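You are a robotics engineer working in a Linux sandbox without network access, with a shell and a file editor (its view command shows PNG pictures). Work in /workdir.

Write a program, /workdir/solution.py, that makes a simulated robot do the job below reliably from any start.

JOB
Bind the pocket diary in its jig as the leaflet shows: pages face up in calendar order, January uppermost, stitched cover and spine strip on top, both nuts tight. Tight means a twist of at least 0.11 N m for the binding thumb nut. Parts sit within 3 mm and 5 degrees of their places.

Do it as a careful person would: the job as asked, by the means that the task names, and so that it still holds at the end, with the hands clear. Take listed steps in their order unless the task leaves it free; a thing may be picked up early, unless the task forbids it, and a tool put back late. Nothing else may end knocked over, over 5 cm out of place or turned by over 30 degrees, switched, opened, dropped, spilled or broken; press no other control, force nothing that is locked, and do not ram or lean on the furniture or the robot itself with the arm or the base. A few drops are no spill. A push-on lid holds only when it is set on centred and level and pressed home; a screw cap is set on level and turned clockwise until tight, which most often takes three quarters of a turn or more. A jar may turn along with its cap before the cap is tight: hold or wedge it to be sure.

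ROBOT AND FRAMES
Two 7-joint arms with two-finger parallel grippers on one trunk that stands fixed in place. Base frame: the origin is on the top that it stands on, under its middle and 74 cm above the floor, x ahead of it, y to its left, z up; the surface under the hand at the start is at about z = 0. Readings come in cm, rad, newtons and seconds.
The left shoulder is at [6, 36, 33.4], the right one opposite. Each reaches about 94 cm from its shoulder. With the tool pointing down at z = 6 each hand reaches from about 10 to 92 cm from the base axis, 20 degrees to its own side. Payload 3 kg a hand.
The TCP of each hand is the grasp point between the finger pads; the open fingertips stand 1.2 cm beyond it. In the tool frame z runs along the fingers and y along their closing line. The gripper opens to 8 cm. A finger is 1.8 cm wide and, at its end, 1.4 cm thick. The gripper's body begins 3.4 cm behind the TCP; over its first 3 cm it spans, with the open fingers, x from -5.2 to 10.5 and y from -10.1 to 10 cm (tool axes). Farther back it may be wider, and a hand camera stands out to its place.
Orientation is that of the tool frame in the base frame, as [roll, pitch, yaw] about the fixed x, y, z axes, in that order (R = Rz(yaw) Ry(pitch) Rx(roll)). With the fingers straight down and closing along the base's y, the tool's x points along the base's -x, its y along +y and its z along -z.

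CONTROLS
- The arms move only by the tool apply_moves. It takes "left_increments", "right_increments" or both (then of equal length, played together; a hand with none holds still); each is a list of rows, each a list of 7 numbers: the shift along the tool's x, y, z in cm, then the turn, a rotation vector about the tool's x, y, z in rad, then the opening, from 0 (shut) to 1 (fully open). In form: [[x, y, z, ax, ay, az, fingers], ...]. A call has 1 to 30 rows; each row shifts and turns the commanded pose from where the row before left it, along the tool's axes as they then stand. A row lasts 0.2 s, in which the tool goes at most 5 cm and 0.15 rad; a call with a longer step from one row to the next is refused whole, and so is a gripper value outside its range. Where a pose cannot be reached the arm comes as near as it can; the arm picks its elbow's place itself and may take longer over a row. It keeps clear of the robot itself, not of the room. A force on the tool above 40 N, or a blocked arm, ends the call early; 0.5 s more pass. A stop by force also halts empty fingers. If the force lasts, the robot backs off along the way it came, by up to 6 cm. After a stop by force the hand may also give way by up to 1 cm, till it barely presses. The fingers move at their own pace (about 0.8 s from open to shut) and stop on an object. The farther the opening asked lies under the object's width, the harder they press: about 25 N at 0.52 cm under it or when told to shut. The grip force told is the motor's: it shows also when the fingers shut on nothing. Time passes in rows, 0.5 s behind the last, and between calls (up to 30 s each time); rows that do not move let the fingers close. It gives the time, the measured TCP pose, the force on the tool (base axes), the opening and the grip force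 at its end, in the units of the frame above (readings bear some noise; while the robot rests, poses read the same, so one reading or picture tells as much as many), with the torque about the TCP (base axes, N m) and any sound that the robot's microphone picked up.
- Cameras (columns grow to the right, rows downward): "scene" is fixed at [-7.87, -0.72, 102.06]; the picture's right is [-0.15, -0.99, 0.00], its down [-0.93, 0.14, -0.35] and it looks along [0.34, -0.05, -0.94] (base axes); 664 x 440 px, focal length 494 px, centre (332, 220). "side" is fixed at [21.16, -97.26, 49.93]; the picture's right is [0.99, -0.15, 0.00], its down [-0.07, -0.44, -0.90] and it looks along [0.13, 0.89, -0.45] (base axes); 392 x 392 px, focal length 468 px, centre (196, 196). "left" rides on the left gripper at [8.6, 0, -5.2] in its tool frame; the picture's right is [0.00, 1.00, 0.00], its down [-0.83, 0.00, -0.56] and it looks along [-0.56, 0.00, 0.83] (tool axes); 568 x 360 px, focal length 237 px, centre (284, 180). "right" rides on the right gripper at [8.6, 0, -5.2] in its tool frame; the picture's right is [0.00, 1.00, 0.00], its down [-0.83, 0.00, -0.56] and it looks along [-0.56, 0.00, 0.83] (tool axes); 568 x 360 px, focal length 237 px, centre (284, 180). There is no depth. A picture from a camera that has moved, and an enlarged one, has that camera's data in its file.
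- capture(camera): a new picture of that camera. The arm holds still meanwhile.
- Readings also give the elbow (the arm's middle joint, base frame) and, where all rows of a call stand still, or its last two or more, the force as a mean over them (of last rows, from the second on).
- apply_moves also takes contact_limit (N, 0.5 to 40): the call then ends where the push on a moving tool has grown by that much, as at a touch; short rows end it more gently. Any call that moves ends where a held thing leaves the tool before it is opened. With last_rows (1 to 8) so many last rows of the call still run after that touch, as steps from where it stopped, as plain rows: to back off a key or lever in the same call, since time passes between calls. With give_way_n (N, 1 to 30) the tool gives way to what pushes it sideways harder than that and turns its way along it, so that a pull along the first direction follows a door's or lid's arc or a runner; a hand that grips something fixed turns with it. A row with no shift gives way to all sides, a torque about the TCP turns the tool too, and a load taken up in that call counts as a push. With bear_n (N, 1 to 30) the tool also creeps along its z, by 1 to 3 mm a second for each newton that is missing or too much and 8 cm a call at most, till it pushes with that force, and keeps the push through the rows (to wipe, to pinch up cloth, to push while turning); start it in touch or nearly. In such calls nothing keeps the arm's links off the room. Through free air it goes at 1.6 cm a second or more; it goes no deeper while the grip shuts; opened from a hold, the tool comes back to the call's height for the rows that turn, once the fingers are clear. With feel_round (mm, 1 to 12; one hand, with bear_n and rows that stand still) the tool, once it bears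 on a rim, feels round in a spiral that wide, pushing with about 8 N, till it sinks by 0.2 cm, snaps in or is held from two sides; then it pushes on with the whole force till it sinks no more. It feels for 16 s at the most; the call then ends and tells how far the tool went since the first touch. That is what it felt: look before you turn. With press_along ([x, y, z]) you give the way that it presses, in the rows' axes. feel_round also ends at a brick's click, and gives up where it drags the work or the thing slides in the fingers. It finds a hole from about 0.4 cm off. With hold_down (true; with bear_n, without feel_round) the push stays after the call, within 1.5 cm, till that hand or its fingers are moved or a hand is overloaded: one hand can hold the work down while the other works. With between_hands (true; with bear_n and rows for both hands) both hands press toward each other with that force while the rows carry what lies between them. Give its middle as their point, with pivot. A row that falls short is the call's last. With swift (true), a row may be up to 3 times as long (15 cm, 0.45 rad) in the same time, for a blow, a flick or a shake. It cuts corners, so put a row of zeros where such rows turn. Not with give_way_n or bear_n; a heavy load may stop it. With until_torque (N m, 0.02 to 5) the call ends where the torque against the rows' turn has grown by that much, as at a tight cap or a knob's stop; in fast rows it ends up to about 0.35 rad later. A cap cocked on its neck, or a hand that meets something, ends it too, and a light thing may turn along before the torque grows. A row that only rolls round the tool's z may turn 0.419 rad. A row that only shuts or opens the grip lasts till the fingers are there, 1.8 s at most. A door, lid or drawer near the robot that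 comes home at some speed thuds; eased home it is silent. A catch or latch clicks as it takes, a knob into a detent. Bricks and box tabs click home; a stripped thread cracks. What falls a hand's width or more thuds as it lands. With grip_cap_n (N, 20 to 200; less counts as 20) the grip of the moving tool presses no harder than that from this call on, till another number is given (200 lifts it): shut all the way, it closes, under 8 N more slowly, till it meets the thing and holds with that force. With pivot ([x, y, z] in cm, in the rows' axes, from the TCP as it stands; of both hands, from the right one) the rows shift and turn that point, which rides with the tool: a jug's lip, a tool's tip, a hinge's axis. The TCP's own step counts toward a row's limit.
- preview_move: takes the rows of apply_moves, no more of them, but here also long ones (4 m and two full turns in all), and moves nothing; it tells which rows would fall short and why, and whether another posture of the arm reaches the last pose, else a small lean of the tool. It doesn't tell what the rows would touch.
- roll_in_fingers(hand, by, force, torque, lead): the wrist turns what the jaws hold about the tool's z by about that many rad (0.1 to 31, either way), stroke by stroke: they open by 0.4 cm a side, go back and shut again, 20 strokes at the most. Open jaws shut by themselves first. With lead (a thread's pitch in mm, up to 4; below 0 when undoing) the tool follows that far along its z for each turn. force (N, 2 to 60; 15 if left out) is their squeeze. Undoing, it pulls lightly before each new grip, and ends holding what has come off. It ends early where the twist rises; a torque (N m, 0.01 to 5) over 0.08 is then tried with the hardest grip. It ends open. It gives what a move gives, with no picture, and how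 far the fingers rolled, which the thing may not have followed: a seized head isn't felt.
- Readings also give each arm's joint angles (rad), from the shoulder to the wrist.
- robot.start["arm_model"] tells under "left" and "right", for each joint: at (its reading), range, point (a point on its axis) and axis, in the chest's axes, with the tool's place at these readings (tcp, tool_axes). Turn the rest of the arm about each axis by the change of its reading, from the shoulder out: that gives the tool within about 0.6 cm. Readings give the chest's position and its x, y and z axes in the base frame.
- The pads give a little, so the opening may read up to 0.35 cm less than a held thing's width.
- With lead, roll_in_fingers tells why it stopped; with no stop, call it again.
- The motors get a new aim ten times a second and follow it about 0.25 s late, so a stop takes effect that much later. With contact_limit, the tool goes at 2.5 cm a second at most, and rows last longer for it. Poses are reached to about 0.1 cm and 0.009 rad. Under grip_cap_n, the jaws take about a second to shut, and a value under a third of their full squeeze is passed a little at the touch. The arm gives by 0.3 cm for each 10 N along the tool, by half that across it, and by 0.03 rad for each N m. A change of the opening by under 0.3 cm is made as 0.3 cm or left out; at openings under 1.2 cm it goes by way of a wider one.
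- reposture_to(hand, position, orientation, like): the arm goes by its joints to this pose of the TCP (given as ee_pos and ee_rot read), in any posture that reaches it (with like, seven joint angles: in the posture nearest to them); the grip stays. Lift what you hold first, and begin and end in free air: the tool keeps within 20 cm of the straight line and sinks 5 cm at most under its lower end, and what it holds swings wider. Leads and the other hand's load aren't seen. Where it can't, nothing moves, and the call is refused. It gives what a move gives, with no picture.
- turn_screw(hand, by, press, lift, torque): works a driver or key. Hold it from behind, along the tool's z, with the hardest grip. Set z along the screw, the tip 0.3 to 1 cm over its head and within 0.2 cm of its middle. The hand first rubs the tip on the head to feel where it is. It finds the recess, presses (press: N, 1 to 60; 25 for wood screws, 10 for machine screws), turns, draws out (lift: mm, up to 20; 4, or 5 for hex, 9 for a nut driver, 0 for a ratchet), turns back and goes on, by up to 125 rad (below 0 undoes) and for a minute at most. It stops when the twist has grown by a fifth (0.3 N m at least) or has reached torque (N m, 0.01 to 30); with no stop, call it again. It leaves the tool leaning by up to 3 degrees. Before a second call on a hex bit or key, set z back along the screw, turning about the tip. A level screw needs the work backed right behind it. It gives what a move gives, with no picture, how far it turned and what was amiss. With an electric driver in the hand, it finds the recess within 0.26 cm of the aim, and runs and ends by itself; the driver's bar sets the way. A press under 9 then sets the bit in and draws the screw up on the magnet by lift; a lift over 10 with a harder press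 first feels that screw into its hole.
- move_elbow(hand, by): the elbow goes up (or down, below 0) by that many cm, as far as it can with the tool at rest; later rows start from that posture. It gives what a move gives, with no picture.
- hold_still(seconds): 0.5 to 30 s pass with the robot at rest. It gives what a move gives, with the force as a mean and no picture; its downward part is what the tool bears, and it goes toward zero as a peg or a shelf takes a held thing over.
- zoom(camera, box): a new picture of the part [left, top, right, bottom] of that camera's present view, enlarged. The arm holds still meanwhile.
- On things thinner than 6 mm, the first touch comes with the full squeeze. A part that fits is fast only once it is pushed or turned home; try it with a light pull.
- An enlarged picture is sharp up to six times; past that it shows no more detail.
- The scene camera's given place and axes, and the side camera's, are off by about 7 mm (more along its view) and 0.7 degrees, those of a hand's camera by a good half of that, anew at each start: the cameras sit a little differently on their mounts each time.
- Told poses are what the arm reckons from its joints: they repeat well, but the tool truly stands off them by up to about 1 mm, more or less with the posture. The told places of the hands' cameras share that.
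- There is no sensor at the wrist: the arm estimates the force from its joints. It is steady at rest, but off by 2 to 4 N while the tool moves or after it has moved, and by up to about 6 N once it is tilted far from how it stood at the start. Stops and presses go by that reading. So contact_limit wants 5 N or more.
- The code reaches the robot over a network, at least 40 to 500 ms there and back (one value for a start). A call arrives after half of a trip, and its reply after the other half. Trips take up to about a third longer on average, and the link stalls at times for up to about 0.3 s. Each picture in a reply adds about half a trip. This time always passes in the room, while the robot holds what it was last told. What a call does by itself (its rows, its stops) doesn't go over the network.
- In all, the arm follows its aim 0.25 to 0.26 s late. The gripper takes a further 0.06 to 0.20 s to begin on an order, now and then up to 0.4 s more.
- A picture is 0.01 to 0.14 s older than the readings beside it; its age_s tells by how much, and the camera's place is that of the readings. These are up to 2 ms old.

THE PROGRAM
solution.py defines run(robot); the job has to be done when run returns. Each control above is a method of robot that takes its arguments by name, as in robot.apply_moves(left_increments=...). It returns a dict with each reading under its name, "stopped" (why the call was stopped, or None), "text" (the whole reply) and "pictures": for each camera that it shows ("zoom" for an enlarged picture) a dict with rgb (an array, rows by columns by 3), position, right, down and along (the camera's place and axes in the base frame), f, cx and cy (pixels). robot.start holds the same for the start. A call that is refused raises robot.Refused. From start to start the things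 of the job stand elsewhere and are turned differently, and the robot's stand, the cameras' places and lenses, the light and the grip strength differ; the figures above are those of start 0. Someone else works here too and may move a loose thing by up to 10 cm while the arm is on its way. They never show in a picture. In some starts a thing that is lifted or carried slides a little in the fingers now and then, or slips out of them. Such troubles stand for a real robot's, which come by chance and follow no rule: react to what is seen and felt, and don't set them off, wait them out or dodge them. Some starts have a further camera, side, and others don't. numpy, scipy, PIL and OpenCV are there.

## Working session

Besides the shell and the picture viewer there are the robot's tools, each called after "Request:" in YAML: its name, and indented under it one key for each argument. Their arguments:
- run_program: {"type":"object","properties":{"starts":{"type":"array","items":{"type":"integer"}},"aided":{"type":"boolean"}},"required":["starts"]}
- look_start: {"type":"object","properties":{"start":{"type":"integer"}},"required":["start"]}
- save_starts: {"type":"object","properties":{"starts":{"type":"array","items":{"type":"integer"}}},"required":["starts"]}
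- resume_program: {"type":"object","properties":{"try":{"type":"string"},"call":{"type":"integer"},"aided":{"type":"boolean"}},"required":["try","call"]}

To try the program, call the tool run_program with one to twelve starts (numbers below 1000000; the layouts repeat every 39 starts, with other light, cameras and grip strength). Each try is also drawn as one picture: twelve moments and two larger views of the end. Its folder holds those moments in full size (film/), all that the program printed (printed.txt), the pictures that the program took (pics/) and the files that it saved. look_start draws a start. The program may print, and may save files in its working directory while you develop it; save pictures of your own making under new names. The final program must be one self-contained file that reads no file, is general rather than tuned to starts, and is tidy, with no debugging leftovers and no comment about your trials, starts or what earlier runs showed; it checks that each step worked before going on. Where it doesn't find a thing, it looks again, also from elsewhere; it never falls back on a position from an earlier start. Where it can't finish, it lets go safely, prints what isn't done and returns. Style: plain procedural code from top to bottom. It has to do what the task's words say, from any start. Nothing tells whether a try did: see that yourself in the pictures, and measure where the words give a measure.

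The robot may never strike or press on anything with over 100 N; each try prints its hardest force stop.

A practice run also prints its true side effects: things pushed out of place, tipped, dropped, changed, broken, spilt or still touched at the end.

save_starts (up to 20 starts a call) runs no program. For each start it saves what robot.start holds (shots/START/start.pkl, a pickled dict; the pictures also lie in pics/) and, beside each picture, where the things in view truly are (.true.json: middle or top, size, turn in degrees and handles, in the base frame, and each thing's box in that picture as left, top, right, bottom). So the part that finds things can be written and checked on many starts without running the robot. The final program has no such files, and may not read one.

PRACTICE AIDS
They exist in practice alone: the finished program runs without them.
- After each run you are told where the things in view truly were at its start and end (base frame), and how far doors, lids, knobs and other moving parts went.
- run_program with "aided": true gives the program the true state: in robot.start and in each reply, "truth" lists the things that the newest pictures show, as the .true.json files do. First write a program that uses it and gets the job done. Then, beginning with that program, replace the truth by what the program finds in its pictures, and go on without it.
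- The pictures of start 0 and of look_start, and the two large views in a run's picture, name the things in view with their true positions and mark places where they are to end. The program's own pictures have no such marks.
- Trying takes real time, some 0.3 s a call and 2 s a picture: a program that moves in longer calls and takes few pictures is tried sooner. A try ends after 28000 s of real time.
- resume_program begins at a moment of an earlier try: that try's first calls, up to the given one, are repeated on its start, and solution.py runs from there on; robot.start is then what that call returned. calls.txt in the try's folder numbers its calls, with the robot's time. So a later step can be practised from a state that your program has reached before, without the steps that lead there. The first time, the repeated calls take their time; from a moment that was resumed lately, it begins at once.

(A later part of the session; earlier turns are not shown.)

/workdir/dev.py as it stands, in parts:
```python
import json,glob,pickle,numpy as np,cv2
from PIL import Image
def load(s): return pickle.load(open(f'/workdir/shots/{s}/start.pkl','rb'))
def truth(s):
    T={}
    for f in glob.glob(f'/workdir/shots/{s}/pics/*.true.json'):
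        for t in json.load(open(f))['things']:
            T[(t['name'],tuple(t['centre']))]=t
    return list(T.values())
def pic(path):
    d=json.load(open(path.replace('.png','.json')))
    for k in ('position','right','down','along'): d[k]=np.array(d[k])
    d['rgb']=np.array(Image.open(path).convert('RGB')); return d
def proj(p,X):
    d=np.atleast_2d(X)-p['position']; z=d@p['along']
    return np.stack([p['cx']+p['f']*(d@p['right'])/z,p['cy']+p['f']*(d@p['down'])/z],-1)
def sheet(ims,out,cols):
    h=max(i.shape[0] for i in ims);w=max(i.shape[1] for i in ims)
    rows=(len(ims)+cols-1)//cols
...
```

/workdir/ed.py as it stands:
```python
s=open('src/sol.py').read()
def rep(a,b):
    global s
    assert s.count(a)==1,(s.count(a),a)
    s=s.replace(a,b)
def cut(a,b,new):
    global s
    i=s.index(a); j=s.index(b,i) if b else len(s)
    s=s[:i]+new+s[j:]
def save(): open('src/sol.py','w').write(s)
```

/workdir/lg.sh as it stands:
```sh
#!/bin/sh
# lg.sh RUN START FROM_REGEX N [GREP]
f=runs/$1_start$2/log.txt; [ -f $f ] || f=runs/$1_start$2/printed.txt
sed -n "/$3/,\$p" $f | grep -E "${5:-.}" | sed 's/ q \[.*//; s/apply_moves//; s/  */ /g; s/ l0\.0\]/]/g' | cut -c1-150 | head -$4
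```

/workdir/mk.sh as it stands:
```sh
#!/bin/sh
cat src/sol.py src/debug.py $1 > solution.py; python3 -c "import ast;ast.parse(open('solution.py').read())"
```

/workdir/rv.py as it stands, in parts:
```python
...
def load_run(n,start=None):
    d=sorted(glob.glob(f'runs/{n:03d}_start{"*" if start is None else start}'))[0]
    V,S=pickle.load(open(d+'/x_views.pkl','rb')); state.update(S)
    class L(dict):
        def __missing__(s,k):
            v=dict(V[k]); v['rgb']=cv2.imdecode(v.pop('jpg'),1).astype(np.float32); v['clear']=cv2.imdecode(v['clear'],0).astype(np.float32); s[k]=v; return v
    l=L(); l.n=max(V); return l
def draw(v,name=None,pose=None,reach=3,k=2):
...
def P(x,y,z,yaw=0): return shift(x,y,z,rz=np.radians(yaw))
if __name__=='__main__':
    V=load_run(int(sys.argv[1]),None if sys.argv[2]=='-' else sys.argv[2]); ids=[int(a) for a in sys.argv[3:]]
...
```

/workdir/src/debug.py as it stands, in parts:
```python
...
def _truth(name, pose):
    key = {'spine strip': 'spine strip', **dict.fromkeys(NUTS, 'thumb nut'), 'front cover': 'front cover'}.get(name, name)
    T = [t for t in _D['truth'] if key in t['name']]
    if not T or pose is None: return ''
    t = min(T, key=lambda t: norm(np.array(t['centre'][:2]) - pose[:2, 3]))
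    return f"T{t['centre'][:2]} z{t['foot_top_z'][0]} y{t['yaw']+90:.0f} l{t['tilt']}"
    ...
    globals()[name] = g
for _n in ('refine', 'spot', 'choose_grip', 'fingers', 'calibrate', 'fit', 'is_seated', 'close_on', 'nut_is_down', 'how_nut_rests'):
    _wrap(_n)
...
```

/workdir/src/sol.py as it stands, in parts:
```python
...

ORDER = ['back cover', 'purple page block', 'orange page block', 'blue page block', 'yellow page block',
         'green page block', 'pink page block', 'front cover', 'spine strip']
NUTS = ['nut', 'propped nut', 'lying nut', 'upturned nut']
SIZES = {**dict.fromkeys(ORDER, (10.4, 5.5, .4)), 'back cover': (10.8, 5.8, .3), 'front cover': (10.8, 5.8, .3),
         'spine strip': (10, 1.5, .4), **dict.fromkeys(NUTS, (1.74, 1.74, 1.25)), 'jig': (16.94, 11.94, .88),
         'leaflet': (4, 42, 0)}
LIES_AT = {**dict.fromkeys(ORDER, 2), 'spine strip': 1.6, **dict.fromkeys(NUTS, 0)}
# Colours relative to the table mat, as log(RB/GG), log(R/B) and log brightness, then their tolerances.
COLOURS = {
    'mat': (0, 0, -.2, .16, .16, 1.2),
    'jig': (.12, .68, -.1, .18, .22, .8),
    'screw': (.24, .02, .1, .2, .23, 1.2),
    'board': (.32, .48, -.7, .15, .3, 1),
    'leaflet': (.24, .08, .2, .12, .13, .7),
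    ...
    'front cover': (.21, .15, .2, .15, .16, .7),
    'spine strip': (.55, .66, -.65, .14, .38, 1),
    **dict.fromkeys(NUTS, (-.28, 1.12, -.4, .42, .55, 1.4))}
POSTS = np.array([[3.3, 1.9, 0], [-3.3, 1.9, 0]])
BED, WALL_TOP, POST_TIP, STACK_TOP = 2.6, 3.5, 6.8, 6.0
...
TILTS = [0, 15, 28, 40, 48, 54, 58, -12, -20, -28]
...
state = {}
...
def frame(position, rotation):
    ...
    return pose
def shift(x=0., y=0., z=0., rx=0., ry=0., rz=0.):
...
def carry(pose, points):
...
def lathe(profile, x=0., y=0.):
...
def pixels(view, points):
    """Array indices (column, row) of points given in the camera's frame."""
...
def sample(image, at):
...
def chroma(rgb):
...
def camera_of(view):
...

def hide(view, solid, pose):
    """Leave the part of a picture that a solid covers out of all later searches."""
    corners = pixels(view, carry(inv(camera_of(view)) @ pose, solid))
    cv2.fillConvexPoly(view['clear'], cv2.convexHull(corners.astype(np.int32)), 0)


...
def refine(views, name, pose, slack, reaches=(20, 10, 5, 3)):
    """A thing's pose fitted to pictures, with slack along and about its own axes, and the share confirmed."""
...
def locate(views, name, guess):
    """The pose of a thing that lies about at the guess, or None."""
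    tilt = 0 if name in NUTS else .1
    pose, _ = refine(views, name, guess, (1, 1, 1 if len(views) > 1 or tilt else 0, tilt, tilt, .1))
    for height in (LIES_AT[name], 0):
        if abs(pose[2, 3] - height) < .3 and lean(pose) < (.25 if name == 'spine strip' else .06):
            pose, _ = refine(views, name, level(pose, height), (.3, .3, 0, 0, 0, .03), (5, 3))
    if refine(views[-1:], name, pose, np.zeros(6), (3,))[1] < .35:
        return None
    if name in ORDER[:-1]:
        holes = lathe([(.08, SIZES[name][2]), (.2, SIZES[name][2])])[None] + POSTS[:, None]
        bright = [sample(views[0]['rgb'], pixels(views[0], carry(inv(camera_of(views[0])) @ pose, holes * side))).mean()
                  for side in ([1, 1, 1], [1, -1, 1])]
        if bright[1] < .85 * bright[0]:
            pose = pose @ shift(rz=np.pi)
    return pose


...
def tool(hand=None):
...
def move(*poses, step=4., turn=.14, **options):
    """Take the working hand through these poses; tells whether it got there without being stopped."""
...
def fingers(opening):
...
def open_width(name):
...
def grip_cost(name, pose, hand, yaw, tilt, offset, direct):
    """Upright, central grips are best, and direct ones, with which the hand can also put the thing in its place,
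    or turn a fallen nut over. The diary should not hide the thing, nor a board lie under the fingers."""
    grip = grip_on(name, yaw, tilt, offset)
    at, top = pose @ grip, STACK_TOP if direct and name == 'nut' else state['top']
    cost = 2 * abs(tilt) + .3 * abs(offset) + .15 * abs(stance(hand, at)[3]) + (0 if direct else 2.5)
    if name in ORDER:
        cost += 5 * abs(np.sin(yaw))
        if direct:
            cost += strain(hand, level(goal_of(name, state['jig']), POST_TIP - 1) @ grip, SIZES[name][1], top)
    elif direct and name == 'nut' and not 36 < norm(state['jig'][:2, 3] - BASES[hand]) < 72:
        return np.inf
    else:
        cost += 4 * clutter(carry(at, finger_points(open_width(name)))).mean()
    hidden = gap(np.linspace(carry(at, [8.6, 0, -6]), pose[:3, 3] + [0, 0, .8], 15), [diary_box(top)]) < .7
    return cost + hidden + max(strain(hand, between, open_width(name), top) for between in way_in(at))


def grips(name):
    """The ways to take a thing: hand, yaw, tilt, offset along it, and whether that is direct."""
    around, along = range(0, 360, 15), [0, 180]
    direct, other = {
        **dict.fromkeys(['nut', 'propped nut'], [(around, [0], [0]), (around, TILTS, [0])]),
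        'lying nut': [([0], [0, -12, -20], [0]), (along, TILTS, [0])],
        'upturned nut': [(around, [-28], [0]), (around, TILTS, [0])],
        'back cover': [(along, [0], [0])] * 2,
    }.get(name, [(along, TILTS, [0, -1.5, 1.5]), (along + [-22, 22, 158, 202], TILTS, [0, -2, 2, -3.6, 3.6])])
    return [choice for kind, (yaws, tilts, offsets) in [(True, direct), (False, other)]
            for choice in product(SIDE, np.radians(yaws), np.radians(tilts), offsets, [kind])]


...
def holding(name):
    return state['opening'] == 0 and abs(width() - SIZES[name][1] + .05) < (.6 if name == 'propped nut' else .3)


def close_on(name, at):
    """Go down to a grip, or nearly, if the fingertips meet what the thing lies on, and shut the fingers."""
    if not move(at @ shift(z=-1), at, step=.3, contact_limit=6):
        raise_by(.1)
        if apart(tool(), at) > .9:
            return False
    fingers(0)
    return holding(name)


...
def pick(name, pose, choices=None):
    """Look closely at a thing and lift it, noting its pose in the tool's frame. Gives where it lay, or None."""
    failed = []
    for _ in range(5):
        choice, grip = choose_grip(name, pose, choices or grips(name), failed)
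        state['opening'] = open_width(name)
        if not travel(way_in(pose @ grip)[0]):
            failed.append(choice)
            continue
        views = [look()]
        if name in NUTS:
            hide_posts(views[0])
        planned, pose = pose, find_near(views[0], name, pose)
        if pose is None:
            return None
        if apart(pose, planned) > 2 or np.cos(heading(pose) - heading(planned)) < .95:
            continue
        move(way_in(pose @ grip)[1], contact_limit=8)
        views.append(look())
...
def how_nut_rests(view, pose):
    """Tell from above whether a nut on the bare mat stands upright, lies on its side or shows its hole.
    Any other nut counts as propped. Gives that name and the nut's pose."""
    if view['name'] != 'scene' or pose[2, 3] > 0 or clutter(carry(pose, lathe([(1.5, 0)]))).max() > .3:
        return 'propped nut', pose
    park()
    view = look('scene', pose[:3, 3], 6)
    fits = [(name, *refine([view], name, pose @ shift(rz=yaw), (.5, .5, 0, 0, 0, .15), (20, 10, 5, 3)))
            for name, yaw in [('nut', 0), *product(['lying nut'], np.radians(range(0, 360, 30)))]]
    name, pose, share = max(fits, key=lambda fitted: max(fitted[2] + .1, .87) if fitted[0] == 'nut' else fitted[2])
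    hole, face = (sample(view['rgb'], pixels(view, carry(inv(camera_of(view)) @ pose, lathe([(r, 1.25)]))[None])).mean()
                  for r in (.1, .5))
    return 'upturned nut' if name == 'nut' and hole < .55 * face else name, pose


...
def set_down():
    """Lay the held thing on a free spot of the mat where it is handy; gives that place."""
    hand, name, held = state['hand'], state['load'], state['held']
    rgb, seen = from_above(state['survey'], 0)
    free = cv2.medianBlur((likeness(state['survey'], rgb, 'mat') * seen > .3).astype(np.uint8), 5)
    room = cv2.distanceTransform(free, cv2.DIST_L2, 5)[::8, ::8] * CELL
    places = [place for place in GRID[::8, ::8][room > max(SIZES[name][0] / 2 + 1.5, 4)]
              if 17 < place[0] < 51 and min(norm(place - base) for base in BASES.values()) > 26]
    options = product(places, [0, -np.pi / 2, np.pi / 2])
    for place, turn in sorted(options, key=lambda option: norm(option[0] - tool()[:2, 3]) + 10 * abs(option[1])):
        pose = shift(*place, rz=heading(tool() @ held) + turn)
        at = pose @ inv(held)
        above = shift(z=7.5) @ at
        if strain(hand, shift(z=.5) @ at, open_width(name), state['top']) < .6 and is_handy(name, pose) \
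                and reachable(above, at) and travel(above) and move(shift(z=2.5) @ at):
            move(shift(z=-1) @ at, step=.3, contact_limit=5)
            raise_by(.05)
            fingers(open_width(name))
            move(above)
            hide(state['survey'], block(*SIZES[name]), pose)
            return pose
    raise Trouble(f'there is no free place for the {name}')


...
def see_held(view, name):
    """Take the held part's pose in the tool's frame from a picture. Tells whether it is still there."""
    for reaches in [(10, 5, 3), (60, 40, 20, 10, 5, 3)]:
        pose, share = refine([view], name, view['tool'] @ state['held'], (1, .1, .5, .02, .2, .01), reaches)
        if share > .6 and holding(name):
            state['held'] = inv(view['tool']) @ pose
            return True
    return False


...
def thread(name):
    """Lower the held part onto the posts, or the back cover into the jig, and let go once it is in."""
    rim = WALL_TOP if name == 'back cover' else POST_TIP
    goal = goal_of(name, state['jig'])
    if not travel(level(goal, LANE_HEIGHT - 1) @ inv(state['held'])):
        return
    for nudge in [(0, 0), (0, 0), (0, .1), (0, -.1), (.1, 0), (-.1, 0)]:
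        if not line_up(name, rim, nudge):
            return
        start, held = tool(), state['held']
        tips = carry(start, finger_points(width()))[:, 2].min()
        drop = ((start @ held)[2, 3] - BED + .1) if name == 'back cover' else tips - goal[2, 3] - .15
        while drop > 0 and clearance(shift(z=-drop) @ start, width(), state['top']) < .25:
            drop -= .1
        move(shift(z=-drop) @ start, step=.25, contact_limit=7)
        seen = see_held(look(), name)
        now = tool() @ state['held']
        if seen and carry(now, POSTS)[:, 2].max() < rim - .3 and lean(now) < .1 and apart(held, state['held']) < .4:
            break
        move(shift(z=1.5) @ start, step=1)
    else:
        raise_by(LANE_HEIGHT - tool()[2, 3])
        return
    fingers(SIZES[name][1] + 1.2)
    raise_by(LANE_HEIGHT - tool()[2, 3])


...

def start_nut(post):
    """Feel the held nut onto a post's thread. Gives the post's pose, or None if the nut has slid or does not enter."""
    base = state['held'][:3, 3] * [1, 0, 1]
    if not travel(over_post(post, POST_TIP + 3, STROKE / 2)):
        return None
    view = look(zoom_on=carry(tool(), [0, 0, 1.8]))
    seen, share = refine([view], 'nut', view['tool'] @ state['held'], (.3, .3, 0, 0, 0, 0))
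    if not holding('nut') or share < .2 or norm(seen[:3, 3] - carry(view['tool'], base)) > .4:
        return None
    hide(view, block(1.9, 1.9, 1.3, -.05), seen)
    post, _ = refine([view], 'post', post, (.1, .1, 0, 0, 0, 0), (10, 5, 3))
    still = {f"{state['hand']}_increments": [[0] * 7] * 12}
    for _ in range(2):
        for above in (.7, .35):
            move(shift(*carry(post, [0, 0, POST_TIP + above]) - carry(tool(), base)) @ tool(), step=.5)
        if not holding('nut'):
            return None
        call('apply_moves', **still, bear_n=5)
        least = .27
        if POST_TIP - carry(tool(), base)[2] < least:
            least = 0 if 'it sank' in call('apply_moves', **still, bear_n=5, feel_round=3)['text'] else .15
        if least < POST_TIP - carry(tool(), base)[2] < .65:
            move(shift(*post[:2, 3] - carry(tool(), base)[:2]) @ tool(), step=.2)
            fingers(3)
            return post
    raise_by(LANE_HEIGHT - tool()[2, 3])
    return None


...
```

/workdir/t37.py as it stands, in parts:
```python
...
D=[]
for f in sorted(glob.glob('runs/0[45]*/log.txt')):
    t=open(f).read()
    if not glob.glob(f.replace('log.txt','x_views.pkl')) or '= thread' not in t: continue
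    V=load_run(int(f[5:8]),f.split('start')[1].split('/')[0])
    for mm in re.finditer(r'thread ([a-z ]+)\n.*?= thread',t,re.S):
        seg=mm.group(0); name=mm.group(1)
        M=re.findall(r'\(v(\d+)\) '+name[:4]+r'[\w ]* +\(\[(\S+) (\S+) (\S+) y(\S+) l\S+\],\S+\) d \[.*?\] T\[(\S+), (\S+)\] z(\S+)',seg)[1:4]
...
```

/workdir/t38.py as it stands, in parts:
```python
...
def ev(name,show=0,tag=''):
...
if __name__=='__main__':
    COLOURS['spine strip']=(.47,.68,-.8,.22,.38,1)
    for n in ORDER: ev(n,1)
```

```bash
cd /workdir && cat > t39.py <<'E'
exec(open('rv.py').read().split("if __name__")[0])
import re,collections
S=collections.defaultdict(list)
for f in sorted(glob.glob('runs/0[45]*/log.txt')):
    t=open(f).read()
    if not glob.glob(f.replace('log.txt','x_views.pkl')) or '= thread' not in t: continue
    V,st=pickle.load(open(f.replace('log.txt','x_views.pkl'),'rb'))
    for mm in re.finditer(r'thread ([a-z ]+)\n.*?= thread',t,re.S):
        seg=mm.group(0); name=mm.group(1)
        first=seg.split('touch;')[0]
        ids=re.findall(r'\(v(\d+)\) jig',first)
        if len(ids)<4: continue
        v=V[int(ids[-1])]
        T={x['name']:x for x in v['truth']}
        part=[x for k,x in T.items() if name in k]
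        B=[x for w in V.values() if w['n']>=v['n']-6 and w['n']<=v['n']+3 for x in w['truth'] if 'back cover' in x['name']]
        if not part or not B or name=='back cover': continue
        d=np.array(part[0]['centre'][:2])-B[-1]['centre'][:2]-np.array([0,1.9*(name=='spine strip')])
        s=np.sign(-v['tool'][0,0])
        S[name].append([d[0]*s,d[1],seg.count('touch;')>0])
        if seg.count('touch;'): print(f[5:-8],name,s,d,part[0]['yaw'],B[-1]['yaw'],seg.count('touch;'))
for k,v in S.items():
    v=np.array(v); print(k,len(v),v.mean(0),v.std(0))
E
python3 t39.py
```

```text
041_start33 blue page block 1.0 [-0.1  0.1] -90.0 -90.0 1
041_start33 pink page block 1.0 [0. 0.] -90.0 -90.0 1
043_start12 orange page block 1.0 [0.1 0.1] -89.0 -90.0 1
043_start12 front cover 1.0 [0. 0.] -89.0 -90.0 1
043_start15 spine strip 1.0 [-0.3  0. ] -90.0 -90.0 5
043_start16 pink page block 1.0 [0. 0.] -90.0 -90.0 1
043_start16 front cover -1.0 [0.2 0. ] -90.0 -90.0 5
043_start18 front cover 1.0 [0.1 0. ] -90.0 -90.0 2
043_start8 spine strip 1.0 [-0.3  0. ] -90.0 -90.0 1
044_start43 front cover 1.0 [0. 0.] -89.0 -90.0 1
044_start66 purple page block -1.0 [0. 0.] -90.0 -90.0 1
044_start71 front cover -1.0 [0.1 0. ] -90.0 -90.0 1
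044_start73 purple page block 1.0 [0.  0.1] -90.0 -90.0 1
044_start73 front cover 1.0 [-0.1  0. ] -90.0 -90.0 1
044_start75 spine strip 1.0 [-0.2 -0.1] -90.0 -90.0 1
053_start31 orange page block 1.0 [-0.1  0. ] -90.0 -90.0 1
055_start202 spine strip 1.0 [-0.3  0. ] -90.0 -90.0 4
055_start206 pink page block 1.0 [0. 0.] -90.0 -90.0 1
055_start206 spine strip 1.0 [-0.4  0.1] -90.0 -90.0 1
055_start211 front cover -1.0 [0.1 0. ] -90.0 -90.0 1
055_start211 spine strip 1.0 [-0.3  0. ] -90.0 -90.0 6
055_start211 spine strip 1.0 [-0.3 -0.1] -90.0 -90.0 6
055_start211 spine strip 1.0 [-0.4  0. ] -90.0 -90.0 4
purple page block 49 [-0.024  0.008  0.041] [0.052 0.053 0.198]
orange page block 49 [-0.022  0.016  0.041] [0.054 0.055 0.198]
blue page block 49 [-0.035  0.018  0.02 ] [0.056 0.048 0.141]
yellow page block 49 [-0.033  0.004  0.   ] [0.055 0.06  0.   ]
green page block 49 [-0.029  0.008  0.   ] [0.049 0.06  0.   ]
pink page block 49 [-0.033  0.01   0.061] [0.047 0.05  0.24 ]
front cover 49 [-0.033 -0.029  0.143] [0.062 0.049 0.35 ]
spine strip 49 [-0.1   -0.02   0.163] [0.118 0.053 0.37 ]
```

```bash
cd /workdir && cat > t40.py <<'E'
exec(open('t38.py').read().split("if __name__=='__main__':\n    COL")[0])
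COLOURS['spine strip']=(.47,.68,-.8,.22,.38,1)
for sz in [(10,1.48,.4),(9.95,1.48,.4),(9.92,1.48,.4),(9.95,1.47,.35)]:
    SIZES['spine strip']=sz; ev('spine strip',0,sz)
for n,sz in [('green page block',(10.36,5.47,.4)),('front cover',(10.76,5.77,.3))]:
    SIZES[n]=sz; ev(n,0,sz)
E
python3 t40.py
```

```text
spine  (10, 1.48, 0.4) 1 49 mean [ 0.05  -0.008  0.016  0.942] sd [0.037 0.031 0.044 0.028] max [0.142 0.068 0.157]
spine  (9.95, 1.48, 0.4) 1 49 mean [ 0.026 -0.008  0.026  0.941] sd [0.037 0.031 0.044 0.028] max [0.124 0.067 0.166]
spine  (9.92, 1.48, 0.4) 1 49 mean [ 0.012 -0.008  0.031  0.941] sd [0.037 0.031 0.044 0.028] max [0.106 0.067 0.171]
spine  (9.95, 1.47, 0.35) 1 49 mean [-0.019 -0.008  0.104  0.94 ] sd [0.037 0.031 0.046 0.03 ] max [0.117 0.067 0.242]
green  (10.36, 5.47, 0.4) 1 49 mean [ 0.034 -0.     0.017  0.979] sd [0.027 0.034 0.034 0.022] max [0.092 0.123 0.143]
front  (10.76, 5.77, 0.3) 1 43 mean [0.024 0.004 0.013 0.778] sd [0.037 0.035 0.03  0.076] max [0.123 0.091 0.112]
front  (10.76, 5.77, 0.3) -1 6 mean [-0.023 -0.004 -0.004  0.948] sd [0.022 0.016 0.012 0.026] max [0.063 0.027 0.023]
```

```bash
cd /workdir && ./lg.sh 055 210 '654s c398' 22 | cut -c1-130; cat > t41.py <<'E'
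exec(open('rv.py').read().split("if __name__")[0])
ims=[]
for st,ids in [(204,[114,112,113]),(210,[118,102,127,132,113,114,115,116,117])]:
    V=load_run(55,st)
    for i in ids: ims.append(cv2.resize(draw(V[i],k=1),(568,360)))
sheet(ims,'view/a.png',3)
E
python3 t41.py
```

```text
654s c398 = set_down [48.00 -42.00 0.00 y40.8]
654s c398 survey
661s c401 = survey v112
661s c401 fetch nut
661s c401 spot v112 nut [47.25 -41.75 0.00 y0.0] T[47.2, -41.8] z-0.2 y40 l90
661s c402 refine (v113) nut ([47.39 -41.71 0.00 y0.1],0.33) d [0.14 0.04 0. ] T[47.2, -41.8] z-0.2 y40 l90
661s c402 refine (v113) lying ([47.06 -41.69 -0.00 y-0.4],0.33) d [-0.19 0.06 -0. ] T[47.2, -41.8] z-0.2 y40 l90
661s c402 refine (v113) lying ([47.13 -41.72 -0.00 y38.8],0.82) d [-0.09 0.09 -0. ] T[47.2, -41.8] z-0.2 y40 l90
661s c402 refine (v113) lying ([47.12 -41.75 -0.00 y45.6],0.76) d [-0.06 0.11 -0. ] T[47.2, -41.8] z-0.2 y40 l90
661s c402 refine (v113) lying ([47.12 -41.75 -0.00 y89.2],0.41) d [ 0. 0.13 -0. ] T[47.2, -41.8] z-0.2 y40 l90
661s c402 refine (v113) lying ([47.16 -41.79 0.00 y120.7],0.39) d [0.01 0.1 0. ] T[47.2, -41.8] z-0.2 y40 l90
661s c402 refine (v113) lying ([47.22 -41.65 -0.00 y151.4],0.26) d [ 0.08 -0.07 -0. ] T[47.2, -41.8] z-0.2 y40 l90
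661s c402 refine (v113) lying ([47.17 -41.68 -0.00 y178.8],0.36) d [ 0.08 -0.07 -0. ] T[47.2, -41.8] z-0.2 y40 l90
661s c402 refine (v113) lying ([47.10 -41.75 -0.00 y-146.6],0.58) d [ 0.13 -0.07 -0. ] T[47.2, -41.8] z-0.2 y40 l90
661s c402 refine (v113) lying ([47.17 -41.68 -0.00 y-129.2],0.61) d [-0.02 -0.11 -0. ] T[47.2, -41.8] z-0.2 y40 l90
661s c402 refine (v113) lying ([47.12 -41.61 -0.00 y-90.8],0.35) d [-0.14 -0.13 -0. ] T[47.2, -41.8] z-0.2 y40 l90
661s c402 refine (v113) lying ([47.14 -41.62 -0.00 y-61.4],0.30) d [-0.17 -0.03 -0. ] T[47.2, -41.8] z-0.2 y40 l90
661s c402 refine (v113) lying ([47.18 -41.60 -0.00 y-29.9],0.35) d [-0.14 0.09 -0. ] T[47.2, -41.8] z-0.2 y40 l90
661s c402 = how_nut_rests (nut,[47.39 -41.71 0.00 y0.1])
661s c402 pick nut [47.39 -41.71 0.00 y0.1]
669s c404 grip right [0. 0.] (0, True) previews 27
671s c406 spot v114 nut [47.50 -41.75 0.00 y0.0] T[47.2, -41.8] z-0.2 y40 l90
```

View /workdir/view/a.png

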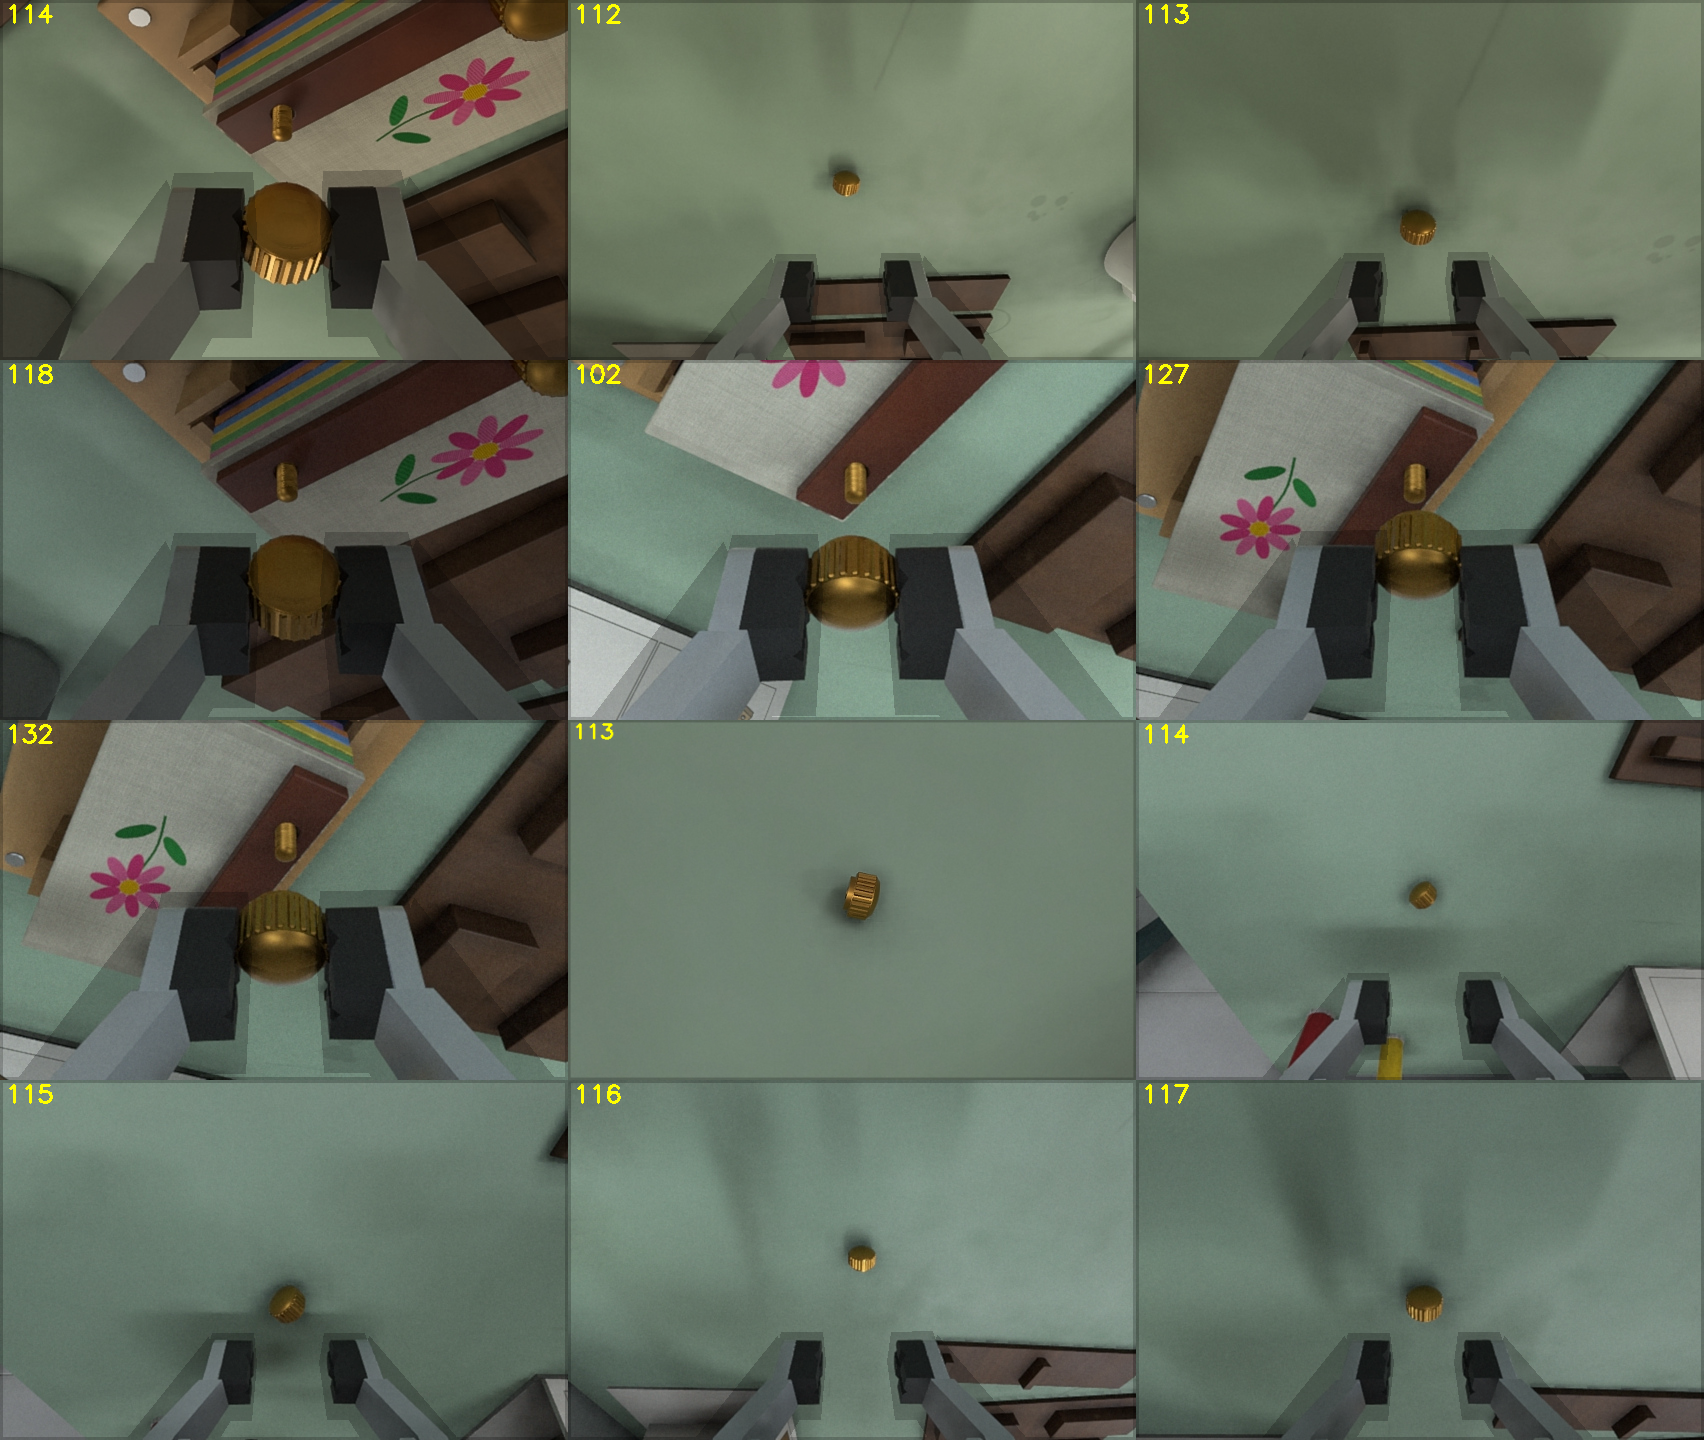

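```bash
cd /workdir && cat > t42.py <<'E'
exec(open('rv.py').read().split("if __name__")[0])
import re
H=[];R=[]
for f in sorted(glob.glob('runs/0[345]*/log.txt')):
    t=open(f).read()
    if not glob.glob(f.replace('log.txt','x_views.pkl')): continue
    try: V=load_run(int(f[5:8]),f.split('start')[1].split('/')[0])
    except Exception: continue
    st={k:state[k] for k in ('mat','mount')}
    for m in re.finditer(r'start_nut \[.*\n(?:.*!.*\n)*.*refine \(v(\d+)\) nut \(\[(\S+) (\S+) (\S+) y(\S+) l\S+\],(\S+)\) d \[(.*?)\] T\[(\S+), (\S+)\] z(\S+) y\S+ l(\S+)',t):
        H.append((f[5:-8],st,V[int(m.group(1))],m.groups()[1:]))
    for m in re.finditer(r'refine \(v(\d+)\) nut \(\[(\S+) (\S+) .*?\],(\S+)\) d .*? z(\S+) y(\S+) l(\S+)\n((?:.*lying.*\n){12})',t):
        ly=[float(x) for x in re.findall(r'\],(\S+)\) d',m.group(8))]
        R.append((f[5:-8],st,V[int(m.group(1))],m.groups()[1:7],max(ly)))
pickle.dump((H,R),open('/tmp/nuts.pkl','wb'))
print(len(H),len(R))
for r in R:
    if float(r[3][5])>20 or r[4]>float(r[3][2]): print(r[0],r[3],r[4])
E
python3 t42.py
```

```text
118 187
034_start0 ('40.20', '-43.08', '0.08', '0.0', '-1', '0') 0.53
034_start0 ('39.83', '-43.69', '0.61', '0.0', '-75', '0') 0.7
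034_start0 ('40.16', '33.32', '0.17', '0.0', '210', '0') 0.65
034_start11 ('39.99', '-32.70', '0.60', '0.6', '219', '0') 0.64
034_start11 ('39.99', '-32.70', '0.62', '0.6', '219', '0') 0.64
034_start26 ('39.61', '32.91', '0.11', '0.0', '-35', '0') 0.61
034_start26 ('41.38', '-39.15', '1.00', '0.0', '26', '180') 0.7
034_start26 ('41.39', '-39.15', '1.00', '0.0', '26', '180') 0.75
034_start26 ('50.82', '-42.47', '0.62', '-0.3', '-32', '90') 1.0
034_start26 ('39.47', '32.99', '0.11', '0.0', '93', '0') 0.58
035_start10 ('22.70', '-35.47', '0.64', '0.0', '-30', '0') 0.69
035_start19 ('26.61', '-25.12', '0.70', '-0.3', '259', '33') 0.75
035_start21 ('28.62', '-43.69', '0.58', '-0.3', '102', '41') 0.92
035_start21 ('28.53', '-43.36', '0.55', '-0.3', '106', '34') 0.86
035_start21 ('28.52', '-43.31', '0.48', '-0.3', '107', '34') 0.78
035_start33 ('35.79', '-68.35', '0.67', '0.0', '52', '0') 0.75
035_start7 ('27.64', '-36.50', '0.59', '0.6', '139', '0') 0.73
035_start7 ('27.71', '-36.68', '0.63', '0.6', '139', '0') 0.71
041_start8 ('24.13', '-33.53', '0.72', '0.0', '226', '0') 0.74
043_start10 ('18.05', '1.69', '0.51', '0.0', '-19', '0') 0.53
043_start15 ('20.50', '1.92', '0.42', '0.0', '100', '0') 0.59
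044_start50 ('21.80', '-27.12', '0.58', '0.0', '207', '0') 0.59
053_start70 ('0.94', '-19.98', '0.47', '0.0', '22', '0') 0.52
055_start204 ('48.61', '13.26', '0.36', '-0.3', '-61', '90') 0.9
055_start207 ('37.15', '-36.00', '0.59', '0.0', '60', '0') 0.73
055_start210 ('46.24', '-35.63', '1.00', '0.0', '99', '180') 0.74
055_start210 ('47.39', '-41.71', '0.33', '-0.2', '40', '90') 0.82
055_start210 ('18.23', '4.17', '0.35', '-0.2', '234', '90') 0.89
```

```bash
cd /workdir && cat > t43.py <<'E'
exec(open('rv.py').read().split("if __name__")[0])
H,R=pickle.load(open('/tmp/nuts.pkl','rb'))
def ripple(view,nut,z,r=.87):
    turn=np.linspace(-.6,.6,40)
    side=np.array([[r*np.cos(turn),r*np.sin(turn),np.full(40,h)] for h in z]).transpose(0,2,1)
    facing=frame(nut[:3,3],view['tool'][:3,:3]@np.diag([1,-1,-1]))
    shade=chroma(sample(view['rgb'],pixels(view,carry(inv(camera_of(view))@facing,side))))[...,2].mean(0)
    return np.abs(shade-uniform_filter1d(shade,7)).mean()
out=[]
for id,st,v,g in H:
    state.update(st)
    nut=P(*map(float,g[:4]))
    a=ripple(v,nut,(.4,.5,.6,.7)); b=ripple(v,nut@shift(*(-.9*v['tool'][:2,0])@nut[:2,:2]),(1.15,1.2,1.25),.6)
    out.append((a,b,id,g[4],g[-1],v['rgb'].shape))
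out.sort()
for o in out[:14]+out[-2:]: print('%.4f %.4f'%o[:2],*o[2:])
print([o for o in out if float(o[4])>8])
print(np.percentile([o[1] for o in out],[50,90,100]))
E
python3 t43.py
```

```text
0.0106 0.1666 055_start204 0.59 91 (360, 568, 3)
0.0161 0.0559 055_start210 0.58 90 (360, 568, 3)
0.0276 0.0063 055_start210 0.12 2 (360, 568, 3)
0.0333 0.0118 055_start205 0.67 1 (360, 568, 3)
0.0343 0.0068 043_start41 0.63 0 (360, 568, 3)
0.0468 0.0074 035_start19 0.54 0 (360, 568, 3)
0.0476 0.0129 044_start66 0.46 0 (360, 568, 3)
0.0500 0.0071 035_start10 0.69 1 (360, 568, 3)
0.0533 0.0088 044_start75 0.64 1 (360, 568, 3)
0.0538 0.0086 041_start8 0.43 1 (360, 568, 3)
0.0549 0.0151 044_start66 0.48 0 (360, 568, 3)
0.0557 0.0071 041_start41 0.59 0 (360, 568, 3)
0.0561 0.0071 043_start10 0.64 0 (360, 568, 3)
0.0585 0.0192 053_start6 0.58 0 (360, 568, 3)
0.2313 0.0153 055_start53 0.53 1 (360, 568, 3)
0.2354 0.0218 035_start17 0.57 0 (360, 568, 3)
[(np.float32(0.010628956), np.float32(0.16661501), '055_start204', '0.59', '91', (360, 568, 3)), (np.float32(0.016066741), np.float32(0.05589808), '055_start210', '0.58', '90', (360, 568, 3))]
[0.012 0.019 0.167]
```

```bash
cd /workdir && python3 - <<'E'
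import glob,re,numpy as np
o=[]
for f in sorted(glob.glob('/workdir/runs/0[345]*/log.txt')):
    t=open(f).read()
    for m in re.finditer(r'post \(\[(\S+) (\S+) .*\n.*bear (\S+) .*\n.*(it sank|held|felt|gave|\w+ s)?.*first touch: (\[.*?\]).*\n.*bear (\S+) \[(\S+), (\S+), .*\n((?:.*\n){5})',t):
        g=m.groups(); d=np.hypot(float(g[6])-float(g[0]),float(g[7])-float(g[1]))
        o.append((round(d,2),g[2],g[5],g[4],f.split('/')[3],re.findall(r'fingers 0 -> (\S+)',g[8])))
for x in sorted(o)[-14:]: print(x)
print(len(o))
E
```

```text
(np.float64(0.17), '-0.14', '0.34', '[0.05, 0.16, 0.01]', '041_start7', ['1.68'])
(np.float64(0.17), '0.01', '0.37', '[0.14, 0.01, -0.34]', '055_start205', ['1.7'])
(np.float64(0.18), '0.12', '0.43', '[0.01, 0.1, -0.08]', '043_start41', ['1.7'])
(np.float64(0.22), '0.11', '0.36', '[-0.1, 0.0, -0.01]', '043_start20', ['1.67'])
(np.float64(0.22), '0.16', '0.31', '[-0.18, 0.1, 0.05]', '044_start43', ['1.72'])
(np.float64(0.26), '0.04', '0.35', '[-0.03, 0.19, -0.01]', '055_start210', ['1.72'])
(np.float64(0.27), '0.02', '0.34', '[0.08, 0.33, -0.32]', '044_start50', ['1.67'])
(np.float64(0.27), '0.16', '0.47', '[-0.07, -0.14, -0.1]', '044_start62', ['1.73'])
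(np.float64(0.29), '-0.19', '0.32', '[0.11, 0.23, 0.04]', '041_start7', ['1.68'])
(np.float64(0.31), '0.05', '0.34', '[0.07, 0.23, 0.03]', '055_start210', ['1.72'])
(np.float64(0.37), '0.12', '0.36', '[0.01, 0.31, -0.01]', '055_start203', ['1.73'])
(np.float64(0.38), '-0.09', '0.09', '[0.12, 0.28, 0.06]', '041_start8', ['1.67'])
(np.float64(0.44), '0.0', '0.84', '[0.3, 0.29, -0.81]', '055_start210', [])
(np.float64(0.76), '0.12', '0.4', '[0.59, -0.37, -0.26]', '055_start204', ['0.32'])
22
```

```bash
cd /workdir && python3 - <<'E'
exec(open('ed.py').read())
rep("""SIZES = {**dict.fromkeys(ORDER, (10.4, 5.5, .4)), 'back cover': (10.8, 5.8, .3), 'front cover': (10.8, 5.8, .3),
         'spine strip': (10, 1.5, .4), **dict.fromkeys(NUTS, (1.74, 1.74, 1.25)), 'jig': (16.94, 11.94, .88),
         'leaflet': (4, 42, 0)}
""","""SIZES = {**dict.fromkeys(ORDER, (10.36, 5.47, .4)), 'back cover': (10.8, 5.8, .3), 'front cover': (10.76, 5.77, .3),
         **dict.fromkeys(['spine strip', 'held strip'], (9.95, 1.48, .4)), **dict.fromkeys(NUTS, (1.74, 1.74, 1.25)),
         'jig': (16.94, 11.94, .88), 'leaflet': (4, 42, 0)}
""")
rep("""    'spine strip': (.55, .66, -.65, .14, .38, 1),
""","""    'spine strip': (.55, .66, -.65, .14, .38, 1),
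    'held strip': (.47, .68, -.8, .22, .38, 1),
""")
rep("""    for reaches in [(10, 5, 3), (60, 40, 20, 10, 5, 3)]:
        pose, share = refine([view], name, view['tool'] @ state['held'], (1, .1, .5, .02, .2, .01), reaches)
""","""    looks = 'held strip' if name == 'spine strip' else name
    for reaches in [(10, 5, 3), (60, 40, 20, 10, 5, 3)]:
        pose, share = refine([view], looks, view['tool'] @ state['held'], (1, .1, .5, .02, .2, .01), reaches)
""")
rep("[(0, 0), (0, 0), (0, .1), (0, -.1), (.1, 0), (-.1, 0)]","[(0, 0), (0, 0), (.15, 0), (-.15, 0), (0, .1), (0, -.1)]")
rep('''def hide(view, solid, pose):''','''def shades(view, pose, points):
    """How bright a picture is at rows of points that are given in a thing's frame."""
    return sample(view['rgb'], pixels(view, carry(inv(camera_of(view)) @ pose, points))).mean(2)


def hide(view, solid, pose):''')
rep("""        bright = [sample(views[0]['rgb'], pixels(views[0], carry(inv(camera_of(views[0])) @ pose, holes * side))).mean()
                  for side in ([1, 1, 1], [1, -1, 1])]
        if bright[1] < .85 * bright[0]:
""","""        if shades(views[0], pose, holes * [1, -1, 1]).mean() < .85 * shades(views[0], pose, holes).mean():
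""")
rep("""    hole, face = (sample(view['rgb'], pixels(view, carry(inv(camera_of(view)) @ pose, lathe([(r, 1.25)]))[None])).mean()
                  for r in (.1, .5))
""","""    hole, face = shades(view, pose, [lathe([(radius, 1.25)]) for radius in (.1, .5)]).mean(1)
""")
rep("max(fitted[2] + .1, .87)","max(fitted[2] + .1, .78)")
rep("""        failed.append(choice)
        fingers(open_width(name))
""","""        failed.append(choice)
        name = 'propped nut' if name in NUTS else name
        fingers(open_width(name))
""")
rep("""'lying nut': [([0], [0, -12, -20], [0]), (along, TILTS, [0])],""","""'lying nut': [([0], [0, -12, -20], [0]), (around, TILTS, [0])],""")
rep("""    if name in ORDER:
        cost += 5 * abs(np.sin(yaw))
        if direct:
""","""    cost += 5 * abs(np.sin(yaw)) * (name in ORDER or name == 'lying nut')
    if name in ORDER:
        if direct:
""")
rep("(.6 if name == 'propped nut' else .3)","(.6 if name in NUTS[1:] else .3)")
rep("move(at @ shift(z=-1), at, step=.3, contact_limit=6)","move(at @ shift(z=-1), at, step=.2, contact_limit=6)")
rep("move(shift(z=-1) @ at, step=.3, contact_limit=5)","move(shift(z=-1) @ at, step=.2, contact_limit=5)")
rep('''def start_nut(post):''','''def is_upright(view, nut):
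    """Whether a held nut ripples with its knurl where its side should be, and less where its dome should be."""
    facing = frame(nut[:3, 3], view['tool'][:3, :3] @ np.diag([1, -1, -1]))
    arcs = [[[[x - y * y / 2, y, z] for y in np.linspace(-reach, reach, 40)] for z in heights]
            for x, reach, heights in [(.87, .5, (.4, .55, .7)), (-.3, .35, (1.15, 1.2, 1.25))]]
    lines = np.log([shades(view, facing, arc).mean(0) + 4 for arc in arcs])
    side, dome = abs(lines - uniform_filter1d(lines, 7)).mean(1)
    return side > dome


def start_nut(post):''')
rep("""    if not holding('nut') or share < .2 or norm(seen[:3, 3] - carry(view['tool'], base)) > .4:
        return None
""","""    slid = norm(seen[:3, 3] - carry(view['tool'], base))
    if not holding('nut') or share < .2 or slid > .4 or not is_upright(view, seen):
        return None
""")
rep("""        if least < POST_TIP - carry(tool(), base)[2] < .65:
            move(shift(*post[:2, 3] - carry(tool(), base)[:2]) @ tool(), step=.2)
""","""        *aside, sunk = carry(post, [0, 0, POST_TIP]) - carry(tool(), base)
        if least < sunk < .65 and norm(aside) < .55:
            move(shift(*aside) @ tool(), step=.2)
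""")
save()
E
sed -i "s/key = {'spine strip': 'spine strip',/key = {'held strip': 'spine strip',/; s/'nut_is_down', 'how_nut_rests')/'nut_is_down', 'how_nut_rests', 'is_upright')/" src/debug.py
cat > t44.py <<'E'
exec(open('rv.py').read().split("if __name__")[0])
H,R=pickle.load(open('/tmp/nuts.pkl','rb'))
for id,st,v,g in H:
    state.update(st)
    if not is_upright(v,P(*map(float,g[:4]))) or float(g[-1])>8: print(id,g[-1],is_upright(v,P(*map(float,g[:4]))))
for id,st,v,g,ly in R:
    state.update(st)
    hole, face = shades(v, P(float(g[0]),float(g[1]),0), [lathe([(radius, 1.25)]) for radius in (.1, .5)]).mean(1)
    if hole<.7*face or g[-1]=='180': print(id,g,hole/face)
E
python3 t44.py; ./mk.sh; grep -n "def grip_cost" -A18 src/sol.py
```

```text
055_start204 91 False
055_start210 90 False
034_start26 ('41.38', '-39.15', '1.00', '0.0', '26', '180') 0.2814
034_start26 ('41.39', '-39.15', '1.00', '0.0', '26', '180') 0.28396288
043_start18 ('15.50', '13.58', '0.85', '0.0', '-17', '0') 0.698073
052_start45 ('45.26', '0.88', '0.86', '0.0', '118', '0') 0.69555926
053_start45 ('45.27', '0.87', '0.79', '0.0', '118', '0') 0.692777
055_start210 ('46.24', '-35.63', '1.00', '0.0', '99', '180') 0.34134284
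563:def grip_cost(name, pose, hand, yaw, tilt, offset, direct):
564-    """Upright, central grips are best, and direct ones, with which the hand can also put the thing in its place,
565-    or turn a fallen nut over. The diary should not hide the thing, nor a board lie under the fingers."""
566-    grip = grip_on(name, yaw, tilt, offset)
567-    at, top = pose @ grip, STACK_TOP if direct and name == 'nut' else state['top']
568-    cost = 2 * abs(tilt) + .3 * abs(offset) + .15 * abs(stance(hand, at)[3]) + (0 if direct else 2.5)
569-    cost += 5 * abs(np.sin(yaw)) * (name in ORDER or name == 'lying nut')
570-    if name in ORDER:
571-        if direct:
572-            cost += strain(hand, level(goal_of(name, state['jig']), POST_TIP - 1) @ grip, SIZES[name][1], top)
573-    elif direct and name == 'nut' and not 36 < norm(state['jig'][:2, 3] - BASES[hand]) < 72:
574-        return np.inf
575-    else:
576-        cost += 4 * clutter(carry(at, finger_points(open_width(name)))).mean()
577-    hidden = gap(np.linspace(carry(at, [8.6, 0, -6]), pose[:3, 3] + [0, 0, .8], 15), [diary_box(top)]) < .7
578-    return cost + hidden + max(strain(hand, between, open_width(name), top) for between in way_in(at))
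579-
580-
581-def grips(name):
```

```bash
cd /workdir && python3 - <<'E'
import glob,re
for f in sorted(glob.glob('runs/*/log.txt')+glob.glob('runs/*/printed.txt')):
    t=open(f).read()
    for m in re.finditer('held thing left',t):
        p=re.findall(r'\d+ +(?:pick|thread|set_down|start_nut)[^\n]{0,30}',t[:m.start()])
        print(f.split('/')[1], [re.sub(' +',' ',x) for x in p[-2:]], t[m.end():m.end()+40].strip())
E
```

```text
035_start14 ['236 pick front cover [22.50 -14.25 2.0', '249 thread front cover'] [28.04, -9.27, 10.46] F [-1.8, -2.1,
035_start35 ['361 pick nut [33.25 -48.25 0.00 y0.0 l', '370 start_nut [28.25 -3.14 0.00 y0.5 l0.0]'] [35.94, -41.46, 10.48] F [0.2, 1.1, -1
035_start5 ['39 pick back cover [34.00 16.75 2.00 '] [33.99, 17.1, 9.56] F [-1.0, 0.2, -1.
043_start41 ['49 thread back cover', '64 pick purple page block [27.00 -27.'] [27.01, -27.03, 10.23] F [0.7, -1.0,
043_start8 ['422 pick nut [34.00 -42.00 0.00 y0.1 l', '431 start_nut [28.35 6.80 0.00 y0.1 l0.0]'] heard: thud [36.44, -36.35, 10.55] F [0
044_start73 ['297 pick propped nut [26.00 -31.75 0.0', '308 set_down'] [36.37, -31.82, 10.44] F [-0.4, 0.2,
048_start70 ['241 pick spine strip [33.25 -42.50 1.6', '290 pick spine strip [33.50 -42.50 1.6'] [17.48, -21.69, 6.11] F [-2.1, -1.3, -
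053_start82 ['153 thread yellow page block', '166 pick green page block [41.75 -15.0'] [41.79, -15.02, 10.28] F [-0.4, -0.2,
055_start204 ['288 start_nut [34.95 6.72 0.00 y-0.1 l0.0]', '349 pick nut [37.05 -35.41 -0.00 y-1.6'] [36.91, -35.2, 8.91] F [-1.4, 0.1, -0.
055_start210 ['77 thread purple page block', '90 pick orange page block [22.75 28.2'] [22.89, 28.32, 4.36] F [-1.9, 2.4, 1.2
055_start210 ['367 pick nut [46.00 -36.00 0.00 y-6.6 ', '376 start_nut [28.36 6.82 0.00 y-0.0 l0.0]'] [41.03, -35.41, 10.5] F [0.2, 0.2, 3.2
055_start211 ['526 pick nut [26.71 -30.17 -0.00 y-0.7', '536 start_nut [34.84 11.89 0.00 y-0.0 l0.0]'] [35.31, -30.45, 10.32] F [0.0, -1.0,
```

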